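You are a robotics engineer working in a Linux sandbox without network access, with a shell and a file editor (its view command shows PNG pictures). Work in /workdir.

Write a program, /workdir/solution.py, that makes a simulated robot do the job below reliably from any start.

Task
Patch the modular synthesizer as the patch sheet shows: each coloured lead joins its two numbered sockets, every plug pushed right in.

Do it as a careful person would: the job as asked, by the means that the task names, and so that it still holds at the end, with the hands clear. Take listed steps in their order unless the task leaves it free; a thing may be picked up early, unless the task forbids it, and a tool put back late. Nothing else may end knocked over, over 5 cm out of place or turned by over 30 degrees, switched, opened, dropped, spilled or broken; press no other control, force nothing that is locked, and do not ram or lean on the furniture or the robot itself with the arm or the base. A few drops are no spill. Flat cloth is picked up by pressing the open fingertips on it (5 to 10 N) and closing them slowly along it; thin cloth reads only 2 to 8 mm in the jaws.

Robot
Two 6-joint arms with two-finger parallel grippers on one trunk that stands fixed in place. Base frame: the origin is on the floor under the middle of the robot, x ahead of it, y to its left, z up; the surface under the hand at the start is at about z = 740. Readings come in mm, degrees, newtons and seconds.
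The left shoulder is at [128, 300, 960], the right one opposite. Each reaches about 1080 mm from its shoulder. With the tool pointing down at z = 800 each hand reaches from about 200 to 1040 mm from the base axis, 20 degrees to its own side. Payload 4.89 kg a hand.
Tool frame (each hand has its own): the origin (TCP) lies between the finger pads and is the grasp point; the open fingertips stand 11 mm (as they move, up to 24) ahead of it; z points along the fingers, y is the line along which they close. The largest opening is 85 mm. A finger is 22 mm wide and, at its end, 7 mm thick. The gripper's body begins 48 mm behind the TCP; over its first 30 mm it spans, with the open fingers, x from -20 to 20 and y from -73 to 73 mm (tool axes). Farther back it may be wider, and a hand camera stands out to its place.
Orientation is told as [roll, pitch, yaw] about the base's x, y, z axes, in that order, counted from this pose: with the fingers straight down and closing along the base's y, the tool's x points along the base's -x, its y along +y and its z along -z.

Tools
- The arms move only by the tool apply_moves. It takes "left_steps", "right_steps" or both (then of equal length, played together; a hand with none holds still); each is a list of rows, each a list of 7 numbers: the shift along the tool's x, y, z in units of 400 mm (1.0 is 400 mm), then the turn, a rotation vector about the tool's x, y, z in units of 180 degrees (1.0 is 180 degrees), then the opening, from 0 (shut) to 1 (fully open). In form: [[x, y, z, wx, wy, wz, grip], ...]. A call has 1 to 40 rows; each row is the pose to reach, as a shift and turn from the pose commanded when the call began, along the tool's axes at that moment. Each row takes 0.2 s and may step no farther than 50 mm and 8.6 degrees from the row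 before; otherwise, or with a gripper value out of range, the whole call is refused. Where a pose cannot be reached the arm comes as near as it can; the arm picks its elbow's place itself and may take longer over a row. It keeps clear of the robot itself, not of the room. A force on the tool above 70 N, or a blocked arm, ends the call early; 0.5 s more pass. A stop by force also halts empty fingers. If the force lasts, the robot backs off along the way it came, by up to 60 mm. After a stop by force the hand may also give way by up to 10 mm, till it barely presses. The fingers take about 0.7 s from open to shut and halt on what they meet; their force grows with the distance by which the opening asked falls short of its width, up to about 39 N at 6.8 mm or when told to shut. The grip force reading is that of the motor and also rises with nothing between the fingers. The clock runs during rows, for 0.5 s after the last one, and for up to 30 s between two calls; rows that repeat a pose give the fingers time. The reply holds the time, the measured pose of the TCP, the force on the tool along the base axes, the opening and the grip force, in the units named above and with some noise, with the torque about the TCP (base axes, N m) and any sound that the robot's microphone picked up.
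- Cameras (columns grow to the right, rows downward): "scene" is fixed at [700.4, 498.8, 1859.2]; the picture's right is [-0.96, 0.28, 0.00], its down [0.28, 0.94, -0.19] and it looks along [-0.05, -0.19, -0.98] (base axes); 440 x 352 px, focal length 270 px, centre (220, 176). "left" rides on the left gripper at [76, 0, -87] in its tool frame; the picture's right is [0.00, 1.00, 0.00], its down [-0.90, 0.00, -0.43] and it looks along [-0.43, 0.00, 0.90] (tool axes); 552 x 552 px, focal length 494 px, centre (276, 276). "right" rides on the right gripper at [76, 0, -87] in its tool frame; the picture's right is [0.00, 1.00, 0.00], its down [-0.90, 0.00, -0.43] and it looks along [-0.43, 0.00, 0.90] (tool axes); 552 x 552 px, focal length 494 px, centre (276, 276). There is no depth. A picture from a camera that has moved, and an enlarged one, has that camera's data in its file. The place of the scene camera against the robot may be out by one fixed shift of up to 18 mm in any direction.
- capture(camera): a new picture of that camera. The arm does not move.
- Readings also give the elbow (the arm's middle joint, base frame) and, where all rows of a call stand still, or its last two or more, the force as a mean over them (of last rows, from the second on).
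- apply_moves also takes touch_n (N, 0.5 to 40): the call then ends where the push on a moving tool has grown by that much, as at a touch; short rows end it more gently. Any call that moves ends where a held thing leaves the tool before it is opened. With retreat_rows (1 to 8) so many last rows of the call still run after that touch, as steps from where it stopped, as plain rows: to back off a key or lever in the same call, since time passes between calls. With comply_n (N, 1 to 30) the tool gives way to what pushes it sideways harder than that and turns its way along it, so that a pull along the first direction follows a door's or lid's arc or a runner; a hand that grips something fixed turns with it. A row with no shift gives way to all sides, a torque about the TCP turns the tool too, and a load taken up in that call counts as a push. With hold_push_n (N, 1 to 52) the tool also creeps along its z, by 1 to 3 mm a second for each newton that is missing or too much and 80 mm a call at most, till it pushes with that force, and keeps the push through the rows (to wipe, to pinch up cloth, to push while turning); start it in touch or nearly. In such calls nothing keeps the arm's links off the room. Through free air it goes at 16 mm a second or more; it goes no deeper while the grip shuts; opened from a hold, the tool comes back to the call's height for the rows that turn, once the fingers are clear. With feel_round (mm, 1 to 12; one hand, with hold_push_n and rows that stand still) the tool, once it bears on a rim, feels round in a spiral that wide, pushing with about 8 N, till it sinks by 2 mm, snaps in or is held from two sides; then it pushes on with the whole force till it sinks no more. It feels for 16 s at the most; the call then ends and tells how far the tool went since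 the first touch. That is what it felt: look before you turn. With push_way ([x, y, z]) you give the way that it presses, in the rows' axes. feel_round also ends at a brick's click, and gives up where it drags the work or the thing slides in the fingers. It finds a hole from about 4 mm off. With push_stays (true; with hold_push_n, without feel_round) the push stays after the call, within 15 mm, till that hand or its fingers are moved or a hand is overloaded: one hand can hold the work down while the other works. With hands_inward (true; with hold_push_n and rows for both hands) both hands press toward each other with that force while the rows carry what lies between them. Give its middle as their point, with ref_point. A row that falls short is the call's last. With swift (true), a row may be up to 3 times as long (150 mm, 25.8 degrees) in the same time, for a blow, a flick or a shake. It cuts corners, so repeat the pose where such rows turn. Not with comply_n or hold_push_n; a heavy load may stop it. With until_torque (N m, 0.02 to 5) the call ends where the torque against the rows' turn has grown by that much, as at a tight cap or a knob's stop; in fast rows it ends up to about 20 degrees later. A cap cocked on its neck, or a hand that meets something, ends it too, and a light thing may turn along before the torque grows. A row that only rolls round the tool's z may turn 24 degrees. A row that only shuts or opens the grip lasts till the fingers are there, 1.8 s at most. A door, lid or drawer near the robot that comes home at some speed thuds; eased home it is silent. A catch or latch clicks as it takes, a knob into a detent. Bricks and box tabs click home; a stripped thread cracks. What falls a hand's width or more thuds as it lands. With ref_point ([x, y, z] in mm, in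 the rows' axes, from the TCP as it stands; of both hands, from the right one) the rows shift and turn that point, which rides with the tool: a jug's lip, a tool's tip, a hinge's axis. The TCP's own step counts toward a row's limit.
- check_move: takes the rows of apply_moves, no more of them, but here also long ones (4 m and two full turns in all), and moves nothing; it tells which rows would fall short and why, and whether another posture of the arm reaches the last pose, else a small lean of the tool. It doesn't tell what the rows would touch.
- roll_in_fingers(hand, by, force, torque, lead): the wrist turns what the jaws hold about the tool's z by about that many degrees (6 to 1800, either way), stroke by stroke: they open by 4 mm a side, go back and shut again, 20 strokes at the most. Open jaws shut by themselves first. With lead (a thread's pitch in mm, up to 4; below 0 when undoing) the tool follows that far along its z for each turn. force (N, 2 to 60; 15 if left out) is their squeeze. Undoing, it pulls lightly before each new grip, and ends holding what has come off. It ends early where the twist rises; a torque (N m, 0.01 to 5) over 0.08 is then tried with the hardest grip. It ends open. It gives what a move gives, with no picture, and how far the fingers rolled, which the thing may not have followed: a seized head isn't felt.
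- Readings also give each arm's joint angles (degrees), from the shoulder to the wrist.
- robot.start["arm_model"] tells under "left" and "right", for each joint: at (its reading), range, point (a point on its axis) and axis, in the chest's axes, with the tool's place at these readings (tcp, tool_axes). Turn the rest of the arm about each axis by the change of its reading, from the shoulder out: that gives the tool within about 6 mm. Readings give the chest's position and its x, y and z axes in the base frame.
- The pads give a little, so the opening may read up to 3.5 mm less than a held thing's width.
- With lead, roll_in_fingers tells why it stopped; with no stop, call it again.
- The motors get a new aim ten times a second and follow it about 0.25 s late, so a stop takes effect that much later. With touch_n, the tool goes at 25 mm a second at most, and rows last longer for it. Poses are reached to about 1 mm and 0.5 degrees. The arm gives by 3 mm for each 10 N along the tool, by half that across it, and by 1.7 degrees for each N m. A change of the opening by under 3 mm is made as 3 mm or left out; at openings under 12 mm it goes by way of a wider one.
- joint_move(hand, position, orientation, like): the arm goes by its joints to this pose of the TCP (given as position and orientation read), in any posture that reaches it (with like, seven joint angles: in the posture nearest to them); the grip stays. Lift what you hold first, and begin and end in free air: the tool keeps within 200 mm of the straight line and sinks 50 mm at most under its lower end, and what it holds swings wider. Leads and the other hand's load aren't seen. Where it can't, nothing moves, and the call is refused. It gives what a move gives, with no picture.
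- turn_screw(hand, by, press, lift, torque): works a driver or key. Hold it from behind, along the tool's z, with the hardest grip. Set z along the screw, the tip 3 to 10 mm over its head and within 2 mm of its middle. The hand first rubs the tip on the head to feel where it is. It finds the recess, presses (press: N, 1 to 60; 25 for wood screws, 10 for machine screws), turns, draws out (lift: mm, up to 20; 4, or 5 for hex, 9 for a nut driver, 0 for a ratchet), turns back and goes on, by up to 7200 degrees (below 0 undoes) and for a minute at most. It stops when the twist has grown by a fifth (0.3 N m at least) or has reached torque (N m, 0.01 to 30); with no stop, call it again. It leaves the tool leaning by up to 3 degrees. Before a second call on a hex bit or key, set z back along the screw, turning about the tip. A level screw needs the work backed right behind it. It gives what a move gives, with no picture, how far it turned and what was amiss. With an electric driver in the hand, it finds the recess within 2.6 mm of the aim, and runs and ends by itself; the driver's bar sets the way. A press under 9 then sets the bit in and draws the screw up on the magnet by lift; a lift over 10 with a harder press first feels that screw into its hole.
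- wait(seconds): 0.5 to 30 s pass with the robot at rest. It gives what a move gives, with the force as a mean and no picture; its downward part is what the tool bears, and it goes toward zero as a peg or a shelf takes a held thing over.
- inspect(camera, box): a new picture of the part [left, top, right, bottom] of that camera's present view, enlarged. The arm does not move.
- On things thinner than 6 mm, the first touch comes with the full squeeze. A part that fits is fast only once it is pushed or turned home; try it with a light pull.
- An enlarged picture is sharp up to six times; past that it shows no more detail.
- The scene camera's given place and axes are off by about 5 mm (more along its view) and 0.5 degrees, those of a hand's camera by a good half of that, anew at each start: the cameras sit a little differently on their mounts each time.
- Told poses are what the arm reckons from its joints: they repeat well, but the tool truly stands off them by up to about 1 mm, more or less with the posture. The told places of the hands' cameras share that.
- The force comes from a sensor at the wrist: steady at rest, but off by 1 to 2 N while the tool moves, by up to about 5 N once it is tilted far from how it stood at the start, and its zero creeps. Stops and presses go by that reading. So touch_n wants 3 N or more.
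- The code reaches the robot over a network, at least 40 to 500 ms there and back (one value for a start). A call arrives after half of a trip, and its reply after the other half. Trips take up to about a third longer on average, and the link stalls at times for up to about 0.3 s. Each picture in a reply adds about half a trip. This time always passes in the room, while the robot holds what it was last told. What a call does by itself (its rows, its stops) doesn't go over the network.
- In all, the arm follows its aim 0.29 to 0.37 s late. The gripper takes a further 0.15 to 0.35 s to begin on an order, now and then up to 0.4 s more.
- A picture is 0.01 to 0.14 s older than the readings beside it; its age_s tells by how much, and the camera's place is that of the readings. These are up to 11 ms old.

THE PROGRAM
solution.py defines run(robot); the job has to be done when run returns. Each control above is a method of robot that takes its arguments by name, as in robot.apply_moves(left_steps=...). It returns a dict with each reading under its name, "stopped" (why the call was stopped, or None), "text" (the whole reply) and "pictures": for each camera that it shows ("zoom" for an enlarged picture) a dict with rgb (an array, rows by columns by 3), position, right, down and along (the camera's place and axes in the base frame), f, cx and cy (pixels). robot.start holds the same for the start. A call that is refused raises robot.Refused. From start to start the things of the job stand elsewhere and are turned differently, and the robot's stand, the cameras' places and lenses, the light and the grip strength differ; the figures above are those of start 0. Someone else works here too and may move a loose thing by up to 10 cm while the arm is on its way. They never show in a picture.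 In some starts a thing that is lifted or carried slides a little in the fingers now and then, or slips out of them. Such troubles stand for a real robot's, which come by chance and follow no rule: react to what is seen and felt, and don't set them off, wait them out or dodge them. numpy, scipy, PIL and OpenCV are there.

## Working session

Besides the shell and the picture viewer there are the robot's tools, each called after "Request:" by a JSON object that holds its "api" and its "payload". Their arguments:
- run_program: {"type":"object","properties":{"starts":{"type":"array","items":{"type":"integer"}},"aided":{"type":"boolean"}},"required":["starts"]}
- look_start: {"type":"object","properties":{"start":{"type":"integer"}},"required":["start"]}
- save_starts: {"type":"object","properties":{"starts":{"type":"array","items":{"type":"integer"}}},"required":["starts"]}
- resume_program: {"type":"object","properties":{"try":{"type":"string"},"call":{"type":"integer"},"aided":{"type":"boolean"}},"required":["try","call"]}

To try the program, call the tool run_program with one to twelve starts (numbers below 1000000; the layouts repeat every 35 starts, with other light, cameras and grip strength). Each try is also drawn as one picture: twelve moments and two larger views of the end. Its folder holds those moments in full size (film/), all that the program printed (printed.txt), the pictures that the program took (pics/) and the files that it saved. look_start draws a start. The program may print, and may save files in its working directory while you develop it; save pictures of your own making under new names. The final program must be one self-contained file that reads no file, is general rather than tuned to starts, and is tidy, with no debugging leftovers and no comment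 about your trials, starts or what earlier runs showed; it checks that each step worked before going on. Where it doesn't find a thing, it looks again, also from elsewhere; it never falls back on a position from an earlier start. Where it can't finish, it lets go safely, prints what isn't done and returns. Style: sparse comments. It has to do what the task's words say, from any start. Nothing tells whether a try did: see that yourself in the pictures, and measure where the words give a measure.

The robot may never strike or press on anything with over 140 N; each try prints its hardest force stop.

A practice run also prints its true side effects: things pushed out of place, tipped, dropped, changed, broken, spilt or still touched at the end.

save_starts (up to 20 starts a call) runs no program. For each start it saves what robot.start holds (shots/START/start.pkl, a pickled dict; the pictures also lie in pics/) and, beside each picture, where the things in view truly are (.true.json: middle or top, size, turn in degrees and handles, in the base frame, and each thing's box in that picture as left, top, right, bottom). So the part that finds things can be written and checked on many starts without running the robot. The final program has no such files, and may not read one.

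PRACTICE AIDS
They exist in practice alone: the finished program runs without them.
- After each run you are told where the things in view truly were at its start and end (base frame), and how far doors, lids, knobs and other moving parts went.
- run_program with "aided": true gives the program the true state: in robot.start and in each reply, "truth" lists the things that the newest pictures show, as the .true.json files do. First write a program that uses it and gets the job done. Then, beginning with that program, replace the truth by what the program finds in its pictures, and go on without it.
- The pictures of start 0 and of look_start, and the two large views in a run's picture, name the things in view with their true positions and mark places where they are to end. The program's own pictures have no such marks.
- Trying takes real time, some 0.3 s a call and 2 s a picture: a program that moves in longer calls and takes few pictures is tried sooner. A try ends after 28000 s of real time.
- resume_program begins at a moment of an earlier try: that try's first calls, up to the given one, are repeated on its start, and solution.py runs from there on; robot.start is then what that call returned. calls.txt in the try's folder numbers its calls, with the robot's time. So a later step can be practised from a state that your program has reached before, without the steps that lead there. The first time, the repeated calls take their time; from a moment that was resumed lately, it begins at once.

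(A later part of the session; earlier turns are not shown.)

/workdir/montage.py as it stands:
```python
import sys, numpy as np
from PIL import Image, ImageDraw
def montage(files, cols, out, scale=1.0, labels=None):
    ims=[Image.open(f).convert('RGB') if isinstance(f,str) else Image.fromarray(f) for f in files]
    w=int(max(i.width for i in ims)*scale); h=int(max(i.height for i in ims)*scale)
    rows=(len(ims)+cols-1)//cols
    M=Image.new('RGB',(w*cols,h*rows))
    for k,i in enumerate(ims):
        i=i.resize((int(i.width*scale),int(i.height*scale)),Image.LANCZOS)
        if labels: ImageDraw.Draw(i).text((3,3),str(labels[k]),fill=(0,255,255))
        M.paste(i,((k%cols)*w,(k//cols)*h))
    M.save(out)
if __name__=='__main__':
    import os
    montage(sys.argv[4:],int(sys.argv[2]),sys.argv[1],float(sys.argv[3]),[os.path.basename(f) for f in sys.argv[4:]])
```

View /workdir/view/sc0.png

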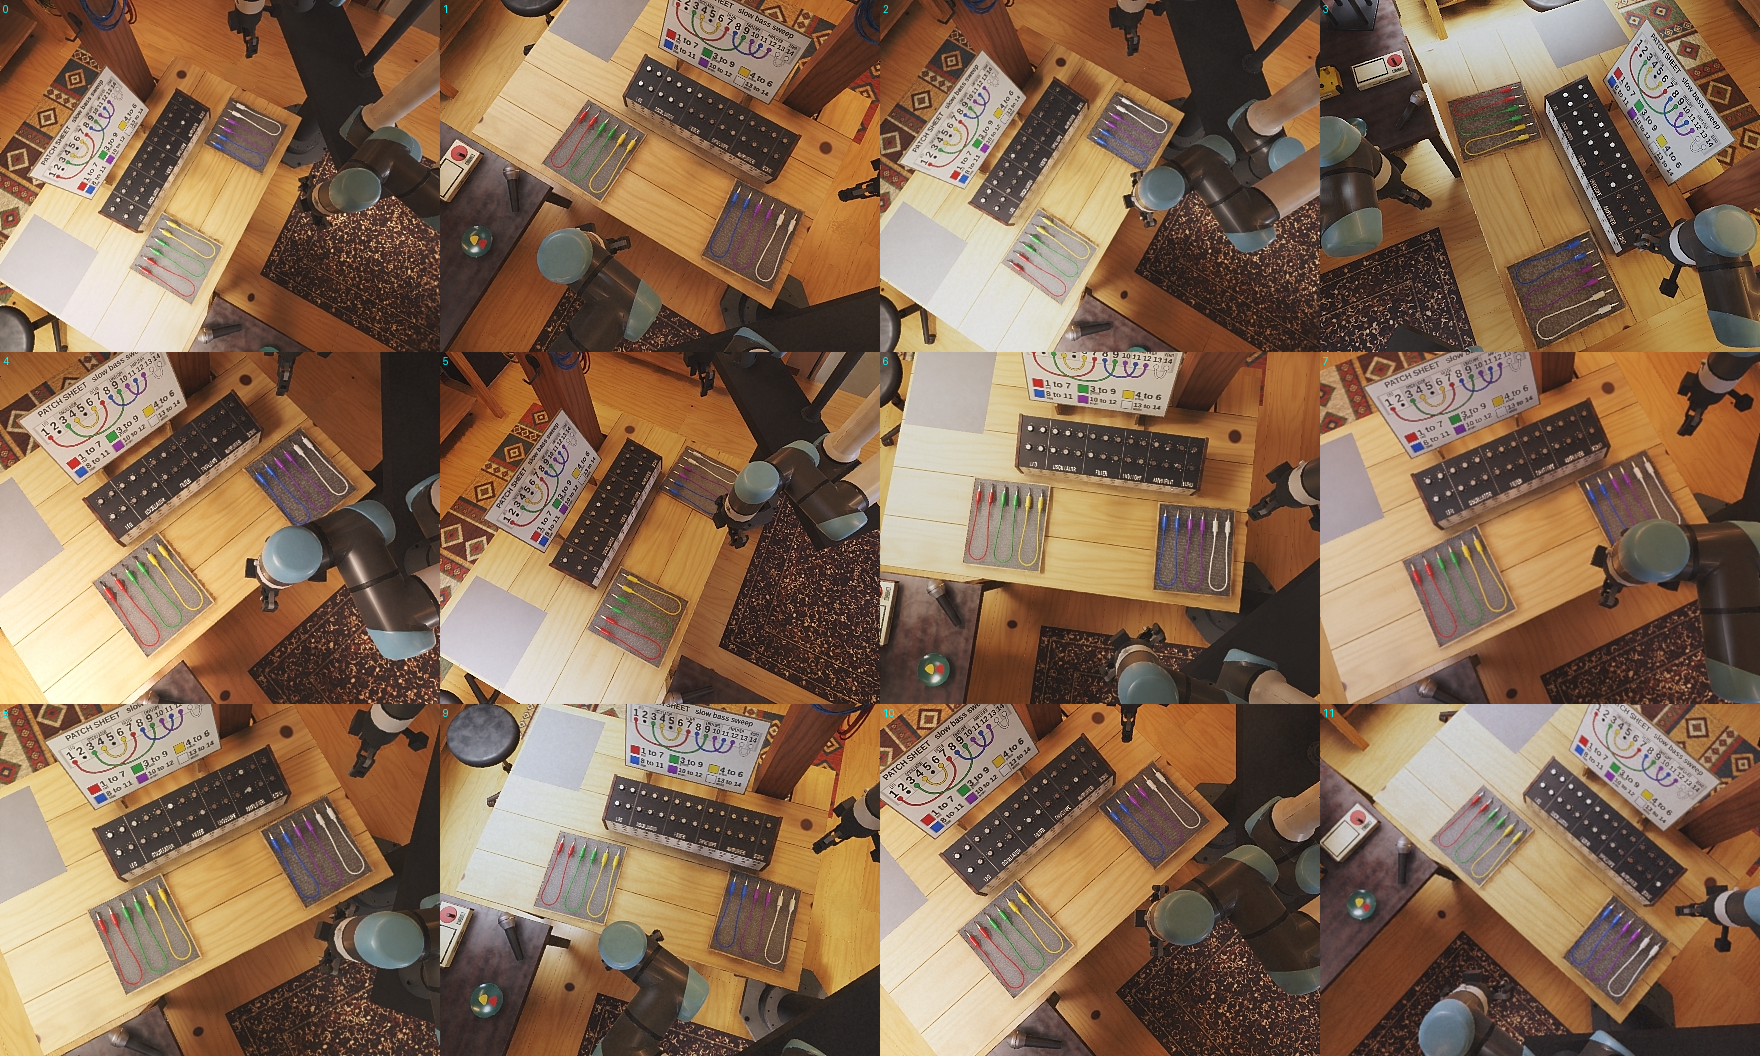

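View /workdir/view/sc1.png

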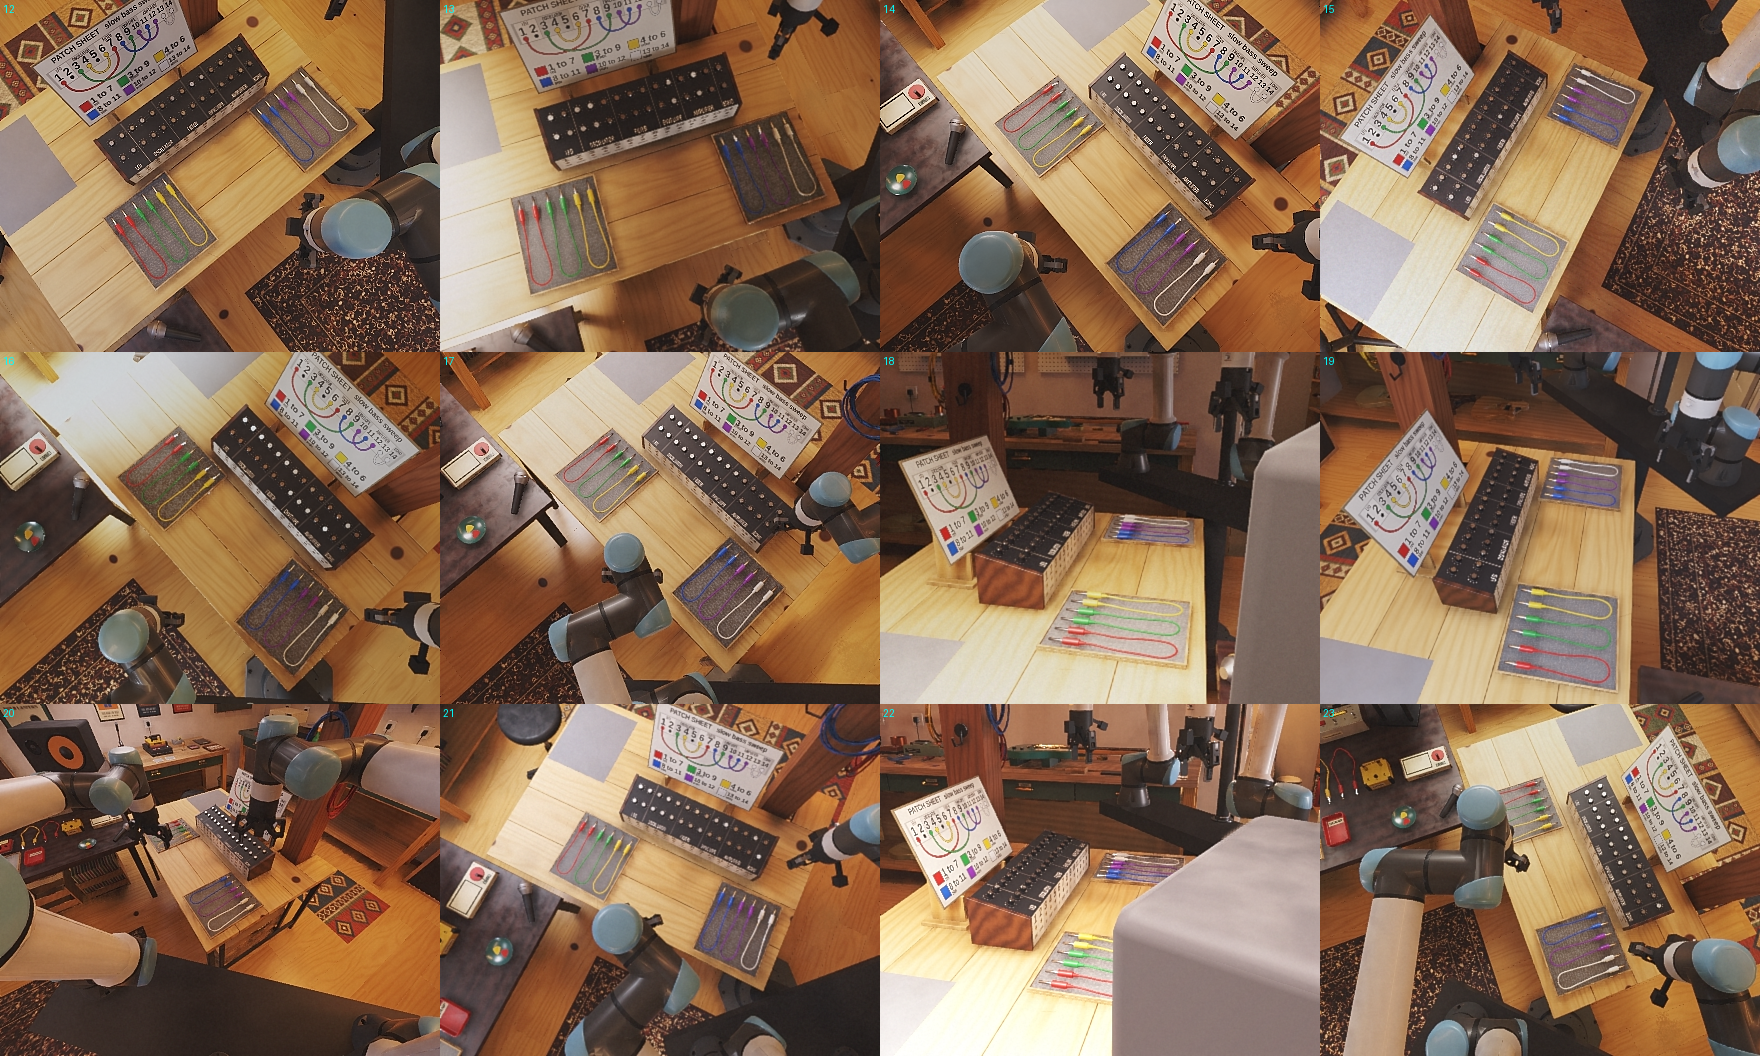

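View /workdir/view/sc2.png

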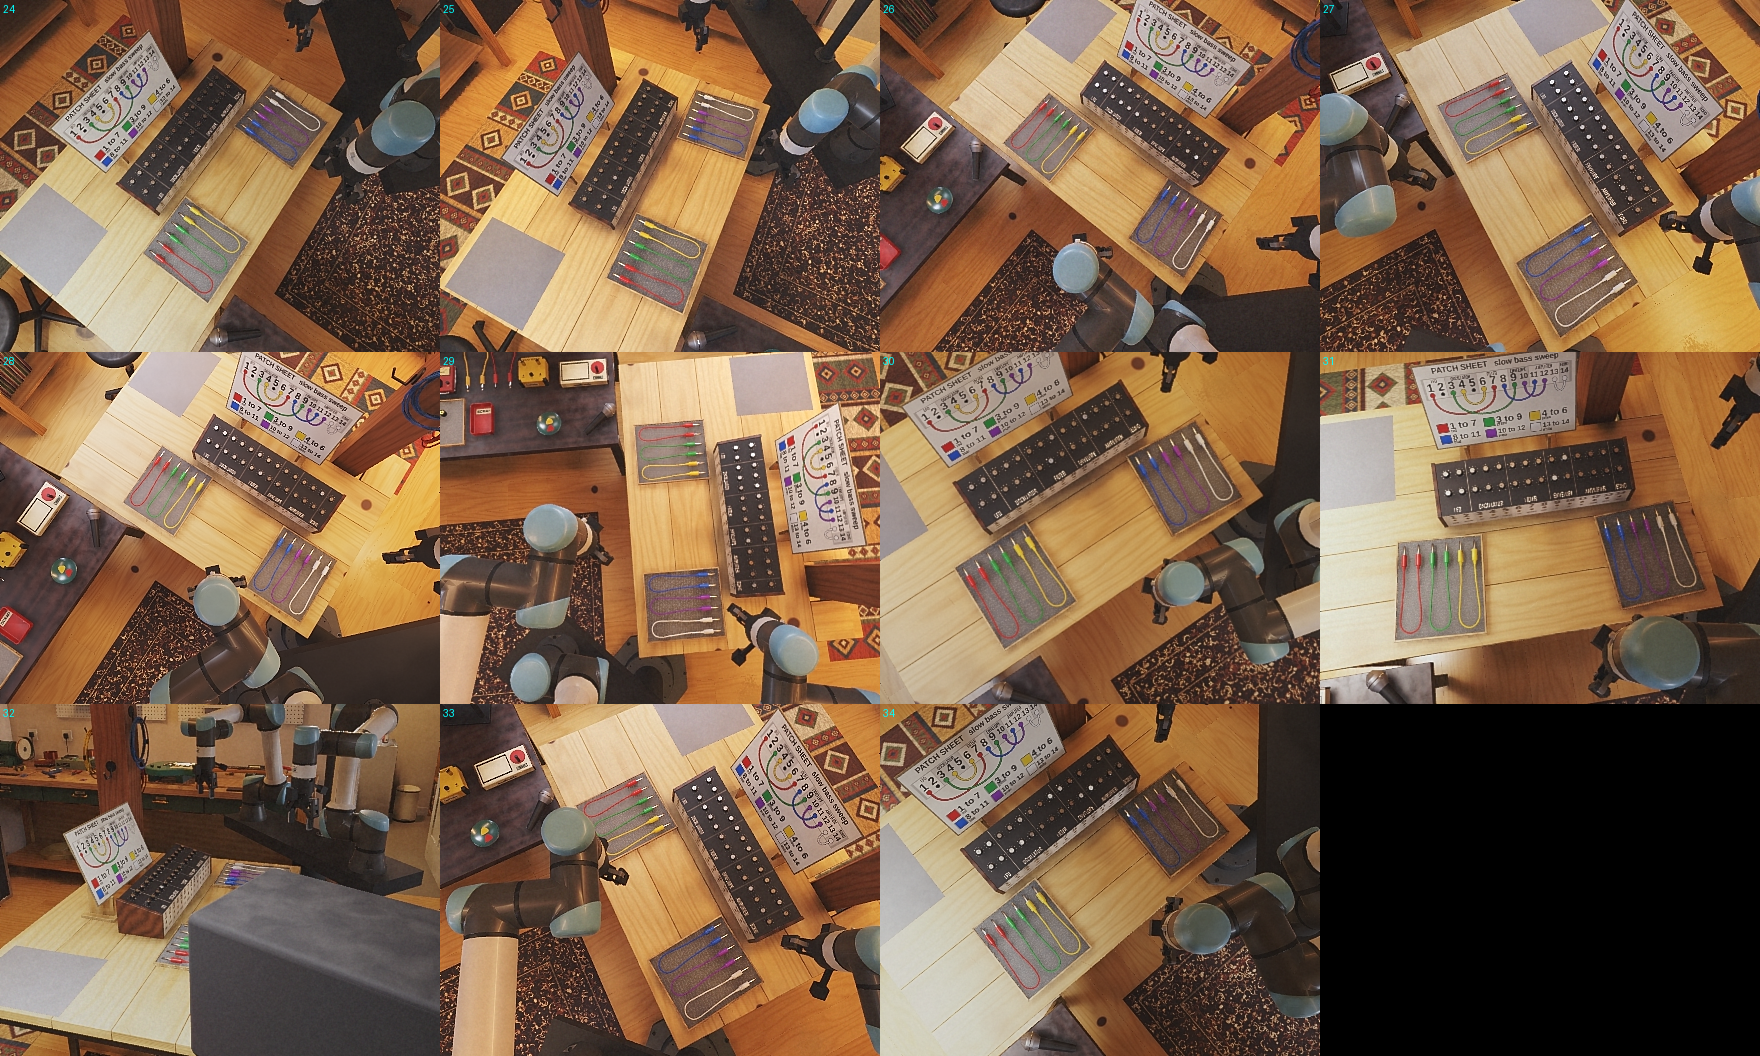

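```bash
cd /workdir; cat > kin.py <<'E'
import numpy as np, pickle
from scipy.spatial.transform import Rotation as Rot
R0=np.diag([-1.,1,-1])
def rpy2R(o): return Rot.from_euler('xyz',o,degrees=True).as_matrix()@R0
def R2rpy(R): return Rot.from_matrix(R@R0).as_euler('xyz',degrees=True)
class Model:
    def __init__(s,start,hand):
        m=start['arm_model'][hand]
        A=np.array(start['chest axes']).T; c=np.array(start['chest position'])
        s.idx=[0,1,3,4,5,6]
        s.at=np.array(m['at'])[s.idx]; s.rng=np.array(m['range'])[s.idx]
        s.pt=(np.array(m['point'])@A.T+c)[s.idx]; s.ax=(np.array(m['axis'])@A.T)[s.idx]
        s.ax/=np.linalg.norm(s.ax,axis=1)[:,None]
        s.tcp=A@np.array(m['tcp'])+c; s.R=A@np.array(m['tool_axes']).T
    def fk(s,q,full=False):
        R=np.eye(3); t=np.zeros(3); P=[];W=[]
        for i in range(6):
            P.append(R@s.pt[i]+t); W.append(R@s.ax[i])
            Ri=Rot.from_rotvec(s.ax[i]*np.radians(q[i]-s.at[i])).as_matrix()
            t=t+R@(s.pt[i]-Ri@s.pt[i]); R=R@Ri
        if full: return R@s.tcp+t,R@s.R,np.array(P),np.array(W)
        return R@s.tcp+t,R@s.R
    def ik(s,p,R,q0,it=100):
        q=np.array(q0,float)
        for k in range(it):
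            pp,RR,P,W=s.fk(q,True)
            e=np.r_[p-pp,200*Rot.from_matrix(R@RR.T).as_rotvec()]
            if np.linalg.norm(e)<0.05: break
            J=np.vstack([np.cross(W,pp-P).T,200*W.T])
            d=np.linalg.solve(J.T@J+25*np.eye(6),J.T@e)
            d*=min(1,0.3/np.abs(d).max())
            q=np.clip(q+np.degrees(d),s.rng[:,0],s.rng[:,1])
        return q,np.linalg.norm(e)
def toolR(heading,tilt,flip,roll=0):
    h=np.radians(heading); n=np.array([np.cos(h),np.sin(h),0]); up=np.array([0,0,1.])
    t=np.radians(tilt); z=n*np.sin(t)-up*np.cos(t); x=n*np.cos(t)+up*np.sin(t)
    if not flip: x=-x
    R=np.c_[x,np.cross(z,x),z]
    return Rot.from_rotvec(n*np.radians(roll)).as_matrix()@R
E
python3 - <<'E'
from kin import *
np.set_printoptions(precision=0,suppress=True)
d=pickle.load(open('shots/0/start.pkl','rb'))
for hand in ['left','right']:
  M=Model(d,hand)
  for p in [(1035,555,760),(900,400,760),(1010,370,800),(820,200,800),(660,40,800),(620,140,760),(470,0,760),(420,20,760)]:
    for flip in (0,1):
      out=[]
      for tilt in (0,20,30,45,60):
        q0=M.at.copy()
        R=toolR(-45,tilt,flip)
        best=None
        for q6 in (-120,0,120):
            q0[5]=q6
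            q,e=M.ik(np.array(p,float),R,q0)
            if best is None or e<best[1]: best=(q,e)
        out.append(f'{tilt}:{best[0]}' if best[1]<1 else f'{tilt}:X{best[1]:.0f}')
      print(hand,p,flip,*out)
E
```

```text
left (1035, 555, 760) 0 0:X457 20:X21 30:[-22.  83.  16. 112.  63. -64.] 45:[-25.  80.  30. 129.  48. -63.] 60:[-28.  84.  32. 143.  34. -58.]
left (1035, 555, 760) 1 0:X357 20:X21 30:[-22.  83.  16. 112.  63. 116.] 45:[-25.  80.  30. 129.  48. 117.] 60:[-28.  84.  32. 143.  34. 122.]
left (900, 400, 760) 0 0:[ -8.  61.  53. 114.  90. -53.] 20:[-13.  56.  69. 137.  73. -56.] 30:[-15.  56.  75. 147.  64. -56.] 45:[-19.  58.  80. 162.  51. -55.] 60:[-22.  64.  81. 180.  37. -49.]
left (900, 400, 760) 1 0:[ -8.  61.  53. 114.  90. 127.] 20:[-13.  56.  69. 137.  73. 124.] 30:[-15.  56.  75. 147.  64. 124.] 45:[-19.  58.  80. 162.  51. 125.] 60:[-22.  64.  81. 180.  37. 131.]
left (1010, 370, 800) 0 0:X201 20:[ -9.  71.  32. 115.  74. -52.] 30:[-11.  68.  43. 129.  65. -52.] 45:[-14.  68.  53. 147.  53. -50.] 60:[-17.  72.  54. 166.  40. -43.]
left (1010, 370, 800) 1 0:X124 20:[ -9.  71.  32. 115.  74. 128.] 30:[-11.  68.  43. 129.  65. 128.] 45:[-14.  68.  53. 147.  53. 130.] 60:[-17.  72.  54. 166.  40. 137.]
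left (820, 200, 800) 0 0:[  6.  52.  66. 118.  90. -39.] 20:[  2.  47.  83. 145.  77. -41.] 30:[  0.  47.  89. 158.  69. -41.] 45:[ -3.  50.  95. 179.  58. -38.] 60:[ -6.  56.  96. 200.  48. -32.]
left (820, 200, 800) 1 0:[  6.  52.  66. 118.  90. 141.] 20:[  2.  47.  83. 145.  77. 139.] 30:[  0.  46.  89. 158.  69. 139.] 45:[ -3.  50.  95. 179.  58. 142.] 60:[ -6.  56.  96. 200.  48. 148.]
left (660, 40, 800) 0 0:[ 21.  42.  85. 127.  90. -24.] 20:[ 18.  38. 101. 157.  81. -25.] 30:[ 17.  39. 107. 173.  76. -25.] 45:[ 14.  44. 112. 197.  69. -23.] 60:[ 12.  52. 113. 221.  62. -18.]
left (660, 40, 800) 1 0:[ 21.  42.  85. 127.  90. 156.] 20:[ 18.  38. 101. 157.  81. 155.] 30:[ 17.  39. 107. 173.  76. 155.] 45:[ 14.  44. 112. 197.  69. 157.] 60:[ 12.  52. 113. 221.  62. 162.]
left (620, 140, 760) 0 0:[ 14.  37. 102. 139.  90. -31.] 20:[ 10.  36. 116. 168.  79. -34.] 30:[  7.  38. 121. 183.  72. -34.] 45:[  3.  45. 125. 207.  62. -32.] 60:[ -0.  56. 125. 232.  52. -27.]
left (620, 140, 760) 1 0:[ 14.  37. 102. 139.  90. 149.] 20:[ 10.  36. 116. 168.  79. 146.] 30:[  7.  38. 121. 183.  72. 146.] 45:[  3.  45. 125. 207.  62. 148.] 60:[ -0.  56. 125. 232.  52. 153.]
left (470, 0, 760) 0 0:[ 32.  33. 109. 143.  90. -13.] 20:[ 30.  34. 123. 176.  85. -14.] 30:[ 29.  37. 128. 194.  82. -14.] 45:[ 27.  46. 132. 222.  77. -13.] 60:[ 25.  58. 131. 248.  73. -10.]
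left (470, 0, 760) 1 0:[ 32.  33. 109. 143.  90. 168.] 20:[ 30.  34. 123. 176.  85. 166.] 30:[ 29.  37. 128. 194.  82. 166.] 45:[ 27.  46. 132. 222.  78. 167.] 60:[ 25.  58. 131. 248.  73. 170.]
left (420, 20, 760) 0 0:[ 34.  29. 118. 147.  90. -11.] 20:[ 31.  31. 131. 181.  85. -13.] 30:[ 30.  35. 136. 200.  83. -13.] 45:[ 28.  47. 139. 229.  78. -12.] 60:[ 26.  61. 138. 257.  74. -10.]
left (420, 20, 760) 1 0:[ 34.  29. 118. 147.  90. 169.] 20:[ 31.  31. 131. 181.  85. 167.] 30:[ 30.  35. 136. 200.  83. 167.] 45:[ 28.  47. 139. 229.  78. 168.] 60:[ 26.  61. 138. 257.  74. 170.]
right (1035, 555, 760) 0 0:X885 20:X846 30:X827 45:X792 60:X766
right (1035, 555, 760) 1 0:X809 20:X815 30:X808 45:X798 60:X791
right (900, 400, 760) 0 0:X700 20:X656 30:X643 45:X626 60:X577
right (900, 400, 760) 1 0:X532 20:X642 30:X632 45:X619 60:X610
right (1010, 370, 800) 0 0:X746 20:X708 30:X696 45:X668 60:X628
right (1010, 370, 800) 1 0:X704 20:X701 30:X691 45:X679 60:X670
right (820, 200, 800) 0 0:X611 20:X303 30:X214 45:X335 60:X218
right (820, 200, 800) 1 0:X339 20:X223 30:X313 45:X277 60:X111
right (660, 40, 800) 0 0:[ 27.  47.  75. 122.  90.  72.] 20:[ 33.  48.  77. 129. 110.  78.] 30:[ 36.  50.  77. 132. 120.  80.] 45:[ 40.  53.  77. 135. 135.  83.] 60:[ 43.  58.  75. 136. 150.  86.]
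right (660, 40, 800) 1 0:[  27.   47.   75.  122.   90. -108.] 20:[  33.   48.   77.  129.  110. -102.] 30:[  36.   50.   77.  132.  120. -100.] 45:[ 40.  53.  77. 135. 135. -97.] 60:[ 43.  58.  75. 136. 150. -94.]
right (620, 140, 760) 0 0:[ 35.  55.  67. 121.  90.  80.] 20:[ 41.  56.  66. 124. 110.  86.] 30:[ 44.  58.  65. 124. 120.  89.] 45:[ 48.  62.  62. 122. 135.  94.] 60:[ 50.  67.  59. 116. 150. 101.]
right (620, 140, 760) 1 0:[  35.   55.   67.  121.   90. -100.] 20:[ 41.  56.  66. 124. 110. -94.] 30:[ 44.  58.  65. 124. 120. -91.] 45:[ 48.  62.  62. 122. 135. -86.] 60:[ 50.  67.  59. 116. 150. -79.]
right (470, 0, 760) 0 0:[ 33.  34. 109. 143.  90.  78.] 20:[ 41.  36. 108. 146. 110.  85.] 30:[ 44.  39. 107. 146. 120.  89.] 45:[ 49.  43. 105. 144. 135.  96.] 60:[ 53.  48. 102. 136. 149. 106.]
right (470, 0, 760) 1 0:[  33.   34.  109.  143.   90. -103.] 20:[ 41.  36. 108. 146. 110. -95.] 30:[ 44.  39. 107. 146. 120. -91.] 45:[ 49.  43. 105. 144. 135. -84.] 60:[ 53.  48. 102. 136. 149. -75.]
right (420, 20, 760) 0 0:[ 37.  32. 113. 144.  90.  82.] 20:[ 46.  35. 110. 145. 110.  91.] 30:[ 49.  37. 109. 143. 120.  95.] 45:[ 54.  42. 105. 138. 134. 103.] 60:[ 58.  47. 101. 127. 148. 114.]
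right (420, 20, 760) 1 0:[ 37.  32. 113. 144.  90. -98.] 20:[ 46.  35. 110. 145. 110. -89.] 30:[ 49.  37. 109. 143. 120. -85.] 45:[ 54.  42. 105. 138. 134. -77.] 60:[ 58.  47. 101. 127. 148. -66.]
```

```bash
cd /workdir; cat > explore1.py <<'E'
import numpy as np, pickle, time
from scipy.spatial.transform import Rotation as Rot
R0=np.diag([-1.,1,-1])
def rpy2R(o): return Rot.from_euler('xyz',o,degrees=True).as_matrix()@R0
def toolR(heading,tilt,flip,roll=0):
    h=np.radians(heading); n=np.array([np.cos(h),np.sin(h),0]); up=np.array([0,0,1.])
    t=np.radians(tilt); z=n*np.sin(t)-up*np.cos(t); x=n*np.cos(t)+up*np.sin(t)
    if not flip: x=-x
    R=np.c_[x,np.cross(z,x),z]
    return Rot.from_rotvec(n*np.radians(roll)).as_matrix()@R
def run(robot):
    st={'r':robot.start}; log=[]
    def go(hand,p,R,g=1.0,**kw):
        while True:
            r=st['r']; p0=np.array(r[hand+'_position']); Rc=rpy2R(r[hand+'_orientation'])
            d=Rc.T@(np.array(p)-p0); w=Rot.from_matrix(Rc.T@R).as_rotvec()
            n=max(1,int(np.ceil(max(np.linalg.norm(d)/40,np.degrees(np.linalg.norm(w))/8))))
            rows=[[*(d*k/n/400),*(w*k/n/np.pi),g] for k in range(1,min(n,40)+1)]
            st['r']=robot.apply_moves(**{hand+'_steps':[[float(v) for v in x] for x in rows]},**kw)
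            print(st['r']['text'][:1500] if len(log)<1 else (st['r']['time_s'],st['r'][hand+'_position'],st['r'][hand+'_orientation'],st['r']['stopped'],st['r'][hand+'_joint angles']), list(st['r']['pictures']))
            log.append(st['r'])
            if n<=40: break
    n=np.array([1,-1,0])/2**.5; u=np.array([-1,-1,0])/2**.5
    c=np.array([830,230,0.])
    go('right',[450,-300,1121],R0)
    go('left',c-n*150+[0,0,1100],toolR(-45,0,0))
    go('left',c-n*150+[0,0,1000],toolR(-45,30,0))
    r=robot.inspect(camera='left',box=[138,138,414,414]); log.append(r); print(r['text'])
    for k in (-170,0,170):
        go('left',c-n*110+u*k+[0,0,880],toolR(-45,30,0))
    r=robot.inspect(camera='left',box=[176,176,376,376]); log.append(r)
    go('left',c-n*110+u*300+[0,0,900],toolR(-45,0,0))
    go('left',c-n*110-u*330+[0,0,900],toolR(-45,20,0))
    r=robot.capture(camera='scene'); log.append(r); print(r['text'])
    r=robot.inspect(camera='scene',box=[20,60,160,200]); log.append(r)
    pickle.dump(log,open('explore1.pkl','wb'))
E
cp explore1.py solution.py
```

```text
(no output)
```

Request:
{"api": "run_program", "payload": {"starts": [0], "aided": true}}

```text
start 0: the program ran to its end; ended at 22 s after 12 calls; force stops 0; side effects: none; picture: runs/003_start0/film.png
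truly, at the start (base frame, mm): blue synthesizer lead middle [516.0, 213.0, 749.0]; blue synthesizer plug middle [623.0, 135.0, 753.0], turned -135.0 degrees; blue synthesizer plug middle [594.0, 106.0, 753.0], turned -135.0 degrees; red synthesizer lead middle [935.0, 624.0, 749.0]; red synthesizer plug middle [1041.0, 546.0, 753.0], turned -135.0 degrees; red synthesizer plug middle [1012.0, 517.0, 753.0], turned -135.0 degrees; purple synthesizer lead middle [458.0, 155.0, 749.0]; purple synthesizer plug middle [565.0, 77.0, 753.0], turned -135.0 degrees; purple synthesizer plug middle [536.0, 48.0, 753.0], turned -135.0 degrees; green synthesizer lead middle [877.0, 566.0, 749.0]; green synthesizer plug middle [983.0, 488.0, 753.0], turned -135.0 degrees; green synthesizer plug middle [954.0, 459.0, 753.0], turned -135.0 degrees; white synthesizer lead middle [400.0, 97.0, 749.0]; white synthesizer plug middle [507.0, 19.0, 753.0], turned -135.0 degrees; white synthesizer plug middle [478.0, -10.0, 753.0], turned -135.0 degrees; yellow synthesizer lead middle [819.0, 508.0, 749.0]
truly, at the end (base frame, mm): blue synthesizer lead middle [516.0, 213.0, 749.0]; blue synthesizer plug middle [623.0, 135.0, 753.0], turned -135.0 degrees; blue synthesizer plug middle [594.0, 106.0, 753.0], turned -135.0 degrees; red synthesizer lead middle [935.0, 624.0, 749.0]; red synthesizer plug middle [1012.0, 517.0, 753.0], turned -135.0 degrees; purple synthesizer lead middle [458.0, 155.0, 749.0]; purple synthesizer plug middle [565.0, 77.0, 753.0], turned -135.0 degrees; purple synthesizer plug middle [536.0, 48.0, 753.0], turned -135.0 degrees; green synthesizer lead middle [877.0, 566.0, 749.0]; green synthesizer plug middle [983.0, 488.0, 753.0], turned -135.0 degrees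; green synthesizer plug middle [954.0, 459.0, 753.0], turned -135.0 degrees; white synthesizer lead middle [400.0, 97.0, 749.0]; white synthesizer plug middle [507.0, 19.0, 753.0], turned -135.0 degrees; white synthesizer plug middle [478.0, -10.0, 753.0], turned -135.0 degrees; yellow synthesizer lead middle [819.0, 508.0, 749.0]; yellow synthesizer plug middle [925.0, 430.0, 753.0], turned -135.0 degrees
time_s: 2.2
left_position: [454.1, 490.0, 1103.1]
left_orientation: [0.0, 0.0, 0.0]
left_wrist_force: [0.0, 0.2, 0.0]
left_ft_torque: [-0.06, -0.01, -0.01]
left_finger_gap: 85.2
left_grasp_force: 0.1
left_joint angles: [-29.6, -15.5, 0.0, 109.1, 93.5, 90.0, -29.7]
left_elbow: [-35.0, 358.1, 1368.9]
right_position: [449.0, -300.3, 1120.9]
right_orientation: [0.3, -0.1, 0.1]
right_wrist_force: [-0.3, 0.5, 0.2]
right_ft_torque: [-0.09, -0.02, 0.0]
right_finger_gap: 85.2
right_grasp_force: 0.0
right_joint angles: [-2.3, -14.8, 0.0, 105.9, 91.3, 89.7, -2.3]
right_elbow: [-48.0, -408.9, 1371.1]
right joints allow a turn about the tool's z of: [170.0, -170.0]
chest position: [-0.0, -0.1, 960.1]
chest axes: [[1.0, -0.0001, 0.0], [0.0001, 1.0, 0.0], [0.0, 0.0, 1.0]] []
(5.5, [723.6, 336.8, 1100.1], [0.1, 0.2, -45.0], None, [-4.3, 22.7, 0.0, 68.8, 91.4, 90.3, -49.4]) []
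(7.3, [723.7, 336.4, 999.6], [-0.1, -30.1, -45.1], None, [-13.6, 16.7, 0.0, 101.8, 135.2, 64.6, -54.9]) []
2.00 times; it has an f, cx and cy of its own
(10.8, [873.1, 427.3, 880.4], [-0.1, -30.1, -44.7], None, [-17.8, 43.1, 0.0, 78.6, 136.6, 63.5, -59.1]) []
(12.7, [751.9, 307.5, 879.9], [0.0, -29.9, -45.1], None, [-10.2, 30.0, 0.0, 103.4, 151.5, 65.9, -51.3]) []
(14.6, [631.6, 187.5, 879.5], [0.2, -30.0, -45.0], None, [1.6, 21.1, 0.0, 120.3, 164.2, 70.0, -39.3]) []
(17.5, [540.8, 96.0, 900.2], [0.0, -0.1, -45.0], None, [20.6, 19.1, 0.0, 105.0, 124.1, 89.9, -24.4]) []
(21.6, [986.5, 540.7, 898.3], [-0.1, -20.0, -45.1], None, [-20.4, 65.3, 0.0, 28.6, 102.5, 71.8, -64.1]) []
taken
```

```bash
cd /workdir; find runs/003_start0 -type f | head -60; cat runs/003_start0/calls.txt | cut -c1-200; cat runs/003_start0/printed.txt | tail -30
```

```text
runs/003_start0/film/01_0s.png
runs/003_start0/film/03_6s.png
runs/003_start0/film/06_18s.png
runs/003_start0/film/10_22s.png
runs/003_start0/film/02_6s.png
runs/003_start0/film/09_22s.png
runs/003_start0/film/00_0s.png
runs/003_start0/film/04_11s.png
runs/003_start0/film/08_22s.png
runs/003_start0/film/05_11s.png
runs/003_start0/film/11_22s.png
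runs/003_start0/film/07_18s.png
runs/003_start0/calls.txt
runs/003_start0/solution.py
runs/003_start0/explore1.pkl
runs/003_start0/printed.txt
runs/003_start0/pics/000_scene.png
runs/003_start0/pics/005_zoom.png
runs/003_start0/pics/000_left.json
runs/003_start0/pics/014_scene.json
runs/003_start0/pics/000_left.png
runs/003_start0/pics/015_zoom.json
runs/003_start0/pics/000_scene.json
runs/003_start0/pics/010_zoom.json
runs/003_start0/pics/014_scene.png
runs/003_start0/pics/000_right.png
runs/003_start0/pics/010_zoom.png
runs/003_start0/pics/005_zoom.json
runs/003_start0/pics/015_zoom.png
runs/003_start0/pics/000_right.json
runs/003_start0/film.png
1 2.2 s apply_moves
2 5.5 s apply_moves
3 7.3 s apply_moves
4 7.5 s inspect
5 10.8 s apply_moves
6 12.7 s apply_moves
7 14.6 s apply_moves
8 14.8 s inspect
9 17.5 s apply_moves
10 21.6 s apply_moves
11 21.8 s capture
12 22.1 s inspect
time_s: 2.2
left_position: [454.1, 490.0, 1103.1]
left_orientation: [0.0, 0.0, 0.0]
left_wrist_force: [0.0, 0.2, 0.0]
left_ft_torque: [-0.06, -0.01, -0.01]
left_finger_gap: 85.2
left_grasp_force: 0.1
left_joint angles: [-29.6, -15.5, 0.0, 109.1, 93.5, 90.0, -29.7]
left_elbow: [-35.0, 358.1, 1368.9]
right_position: [449.0, -300.3, 1120.9]
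right_orientation: [0.3, -0.1, 0.1]
right_wrist_force: [-0.3, 0.5, 0.2]
right_ft_torque: [-0.09, -0.02, 0.0]
right_finger_gap: 85.2
right_grasp_force: 0.0
right_joint angles: [-2.3, -14.8, 0.0, 105.9, 91.3, 89.7, -2.3]
right_elbow: [-48.0, -408.9, 1371.1]
right joints allow a turn about the tool's z of: [170.0, -170.0]
chest position: [-0.0, -0.1, 960.1]
chest axes: [[1.0, -0.0001, 0.0], [0.0001, 1.0, 0.0], [0.0, 0.0, 1.0]] []
(5.5, [723.6, 336.8, 1100.1], [0.1, 0.2, -45.0], None, [-4.3, 22.7, 0.0, 68.8, 91.4, 90.3, -49.4]) []
(7.3, [723.7, 336.4, 999.6], [-0.1, -30.1, -45.1], None, [-13.6, 16.7, 0.0, 101.8, 135.2, 64.6, -54.9]) []
2.00 times; it has an f, cx and cy of its own
(10.8, [873.1, 427.3, 880.4], [-0.1, -30.1, -44.7], None, [-17.8, 43.1, 0.0, 78.6, 136.6, 63.5, -59.1]) []
(12.7, [751.9, 307.5, 879.9], [0.0, -29.9, -45.1], None, [-10.2, 30.0, 0.0, 103.4, 151.5, 65.9, -51.3]) []
(14.6, [631.6, 187.5, 879.5], [0.2, -30.0, -45.0], None, [1.6, 21.1, 0.0, 120.3, 164.2, 70.0, -39.3]) []
(17.5, [540.8, 96.0, 900.2], [0.0, -0.1, -45.0], None, [20.6, 19.1, 0.0, 105.0, 124.1, 89.9, -24.4]) []
(21.6, [986.5, 540.7, 898.3], [-0.1, -20.0, -45.1], None, [-20.4, 65.3, 0.0, 28.6, 102.5, 71.8, -64.1]) []
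taken
```

```bash
cd /workdir; python3 - <<'E'
s=open('explore1.py').read()
s=s.replace("            if n<=40: break\n","            if n<=40: break\n        if hand=='left': log.append(robot.capture(camera='left'))\n")
s=s.replace("    r=robot.capture(camera='scene')","""    go('left',c-n*110-u*100+[0,0,950],toolR(-45,0,0))
    go('left',c-n*110-u*100+[0,0,950],toolR(45,0,0))
    go('left',c-n*110-u*100+[0,0,950],toolR(-45,0,1))
    go('left',c-n*110-u*100+[0,0,850],toolR(-45,45,1))
    go('left',c-n*110-u*100+[0,0,850],toolR(-45,45,1),g=0.17)
    r=robot.capture(camera='scene')""")
s=s.replace("box=[20,60,160,200]","box=[120,100,260,240]")
open('explore1.py','w').write(s)
E
cp explore1.py solution.py
```

```text
(no output)
```

Request:
{"api": "run_program", "payload": {"starts": [0], "aided": true}}

```text
start 0: the program ran to its end; ended at 37 s after 29 calls; force stops 0; side effects: none; picture: runs/004_start0/film.png
truly, at the start (base frame, mm): blue synthesizer lead middle [516.0, 213.0, 749.0]; blue synthesizer plug middle [623.0, 135.0, 753.0], turned -135.0 degrees; blue synthesizer plug middle [594.0, 106.0, 753.0], turned -135.0 degrees; red synthesizer lead middle [935.0, 624.0, 749.0]; red synthesizer plug middle [1041.0, 546.0, 753.0], turned -135.0 degrees; red synthesizer plug middle [1012.0, 517.0, 753.0], turned -135.0 degrees; purple synthesizer lead middle [458.0, 155.0, 749.0]; purple synthesizer plug middle [565.0, 77.0, 753.0], turned -135.0 degrees; purple synthesizer plug middle [536.0, 48.0, 753.0], turned -135.0 degrees; green synthesizer lead middle [877.0, 566.0, 749.0]; green synthesizer plug middle [983.0, 488.0, 753.0], turned -135.0 degrees; green synthesizer plug middle [954.0, 459.0, 753.0], turned -135.0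 degrees; white synthesizer lead middle [400.0, 97.0, 749.0]; white synthesizer plug middle [507.0, 19.0, 753.0], turned -135.0 degrees; white synthesizer plug middle [478.0, -10.0, 753.0], turned -135.0 degrees; yellow synthesizer lead middle [819.0, 508.0, 749.0]
truly, at the end (base frame, mm): blue synthesizer lead middle [516.0, 213.0, 749.0]; blue synthesizer plug middle [623.0, 135.0, 753.0], turned -135.0 degrees; blue synthesizer plug middle [594.0, 106.0, 753.0], turned -135.0 degrees; red synthesizer lead middle [935.0, 624.0, 749.0]; red synthesizer plug middle [1041.0, 546.0, 753.0], turned -135.0 degrees; red synthesizer plug middle [1012.0, 517.0, 753.0], turned -135.0 degrees; purple synthesizer lead middle [458.0, 155.0, 749.0]; purple synthesizer plug middle [565.0, 77.0, 753.0], turned -135.0 degrees; purple synthesizer plug middle [536.0, 48.0, 753.0], turned -135.0 degrees; green synthesizer lead middle [877.0, 566.0, 749.0]; green synthesizer plug middle [983.0, 488.0, 753.0], turned -135.0 degrees; green synthesizer plug middle [954.0, 459.0, 753.0], turned -135.0 degrees; white synthesizer lead middle [400.0, 97.0, 749.0]; white synthesizer plug middle [507.0, 19.0, 753.0], turned -135.0 degrees; white synthesizer plug middle [478.0, -10.0, 753.0], turned -135.0 degrees; yellow synthesizer lead middle [819.0, 508.0, 749.0]
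time_s: 2.2
left_position: [454.1, 490.0, 1103.1]
left_orientation: [0.0, 0.0, 0.0]
left_wrist_force: [0.0, 0.2, 0.0]
left_ft_torque: [-0.06, -0.01, -0.01]
left_finger_gap: 85.2
left_grasp_force: 0.1
left_joint angles: [-29.6, -15.5, 0.0, 109.1, 93.5, 90.0, -29.7]
left_elbow: [-35.0, 358.1, 1368.9]
right_position: [449.0, -300.3, 1120.9]
right_orientation: [0.3, -0.1, 0.1]
right_wrist_force: [-0.3, 0.5, 0.2]
right_ft_torque: [-0.09, -0.02, 0.0]
right_finger_gap: 85.2
right_grasp_force: 0.0
right_joint angles: [-2.3, -14.8, 0.0, 105.9, 91.3, 89.7, -2.3]
right_elbow: [-48.0, -408.9, 1371.1]
right joints allow a turn about the tool's z of: [170.0, -170.0]
chest position: [-0.0, -0.1, 960.1]
chest axes: [[1.0, -0.0001, 0.0], [0.0001, 1.0, 0.0], [0.0, 0.0, 1.0]] []
(5.5, [723.6, 336.8, 1100.1], [0.1, 0.2, -45.0], None, [-4.3, 22.7, 0.0, 68.8, 91.4, 90.3, -49.4]) []
(8.4, [724.2, 334.8, 1000.3], [-0.2, -30.3, -45.0], None, [-13.6, 16.7, 0.0, 101.7, 135.3, 64.4, -54.8]) []
2.00 times; it has an f, cx and cy of its own
(11.1, [872.3, 428.6, 879.7], [-0.1, -29.8, -44.7], None, [-17.9, 43.1, 0.0, 78.5, 136.3, 63.7, -59.2]) []
(13.3, [751.6, 308.0, 879.7], [0.3, -30.0, -45.2], None, [-10.2, 30.0, 0.0, 103.6, 152.0, 65.9, -51.4]) []
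(15.8, [632.0, 188.4, 880.5], [-0.1, -30.2, -45.0], None, [1.3, 21.0, 0.0, 120.3, 164.0, 69.6, -39.6]) []
(18.1, [540.2, 95.5, 900.6], [0.3, -0.1, -45.0], None, [20.8, 19.0, 0.0, 105.1, 124.3, 90.3, -24.2]) []
(22.4, [986.0, 540.4, 895.8], [-0.7, -19.6, -44.9], None, [-20.4, 66.1, 0.0, 27.1, 101.0, 71.9, -64.2]) []
(24.8, [822.7, 378.6, 948.3], [0.4, -0.3, -45.0], None, [-7.0, 39.5, 0.0, 65.0, 105.0, 90.0, -52.0]) []
(28.3, [823.1, 377.9, 950.3], [0.1, -0.1, 45.2], None, [-6.9, 39.8, 0.0, 64.2, 104.0, 90.1, 38.3]) []
(31.9, [823.3, 379.0, 949.4], [0.1, -0.1, 135.0], None, [-7.0, 39.9, 0.0, 64.0, 103.8, 90.1, 128.0]) []
(34.3, [822.4, 378.1, 851.4], [-0.4, 45.1, 134.7], None, [-19.0, 41.7, 0.0, 97.3, 162.9, 50.5, 124.6]) []
(36.3, [823.3, 378.4, 849.2], [0.6, 45.0, 135.4], None, [-19.0, 42.0, 0.0, 96.8, 162.1, 50.3, 124.6]) []
taken
```

```bash
cd /workdir; ls runs/004_start0/pics/*.png; python3 montage.py view/a.png 3 1.0 $(ls runs/004_start0/pics/*.png | sed -n 4,12p); python3 montage.py view/b.png 3 1.0 $(ls runs/004_start0/pics/*.png | sed -n 13,21p)
```

```text
runs/004_start0/pics/000_left.png
runs/004_start0/pics/000_right.png
runs/004_start0/pics/000_scene.png
runs/004_start0/pics/004_left.png
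runs/004_start0/pics/006_left.png
runs/004_start0/pics/007_zoom.png
runs/004_start0/pics/010_left.png
runs/004_start0/pics/012_left.png
runs/004_start0/pics/014_left.png
runs/004_start0/pics/015_zoom.png
runs/004_start0/pics/018_left.png
runs/004_start0/pics/021_left.png
runs/004_start0/pics/023_left.png
runs/004_start0/pics/026_left.png
runs/004_start0/pics/028_left.png
runs/004_start0/pics/031_left.png
runs/004_start0/pics/033_left.png
runs/004_start0/pics/034_scene.png
runs/004_start0/pics/035_zoom.png
```

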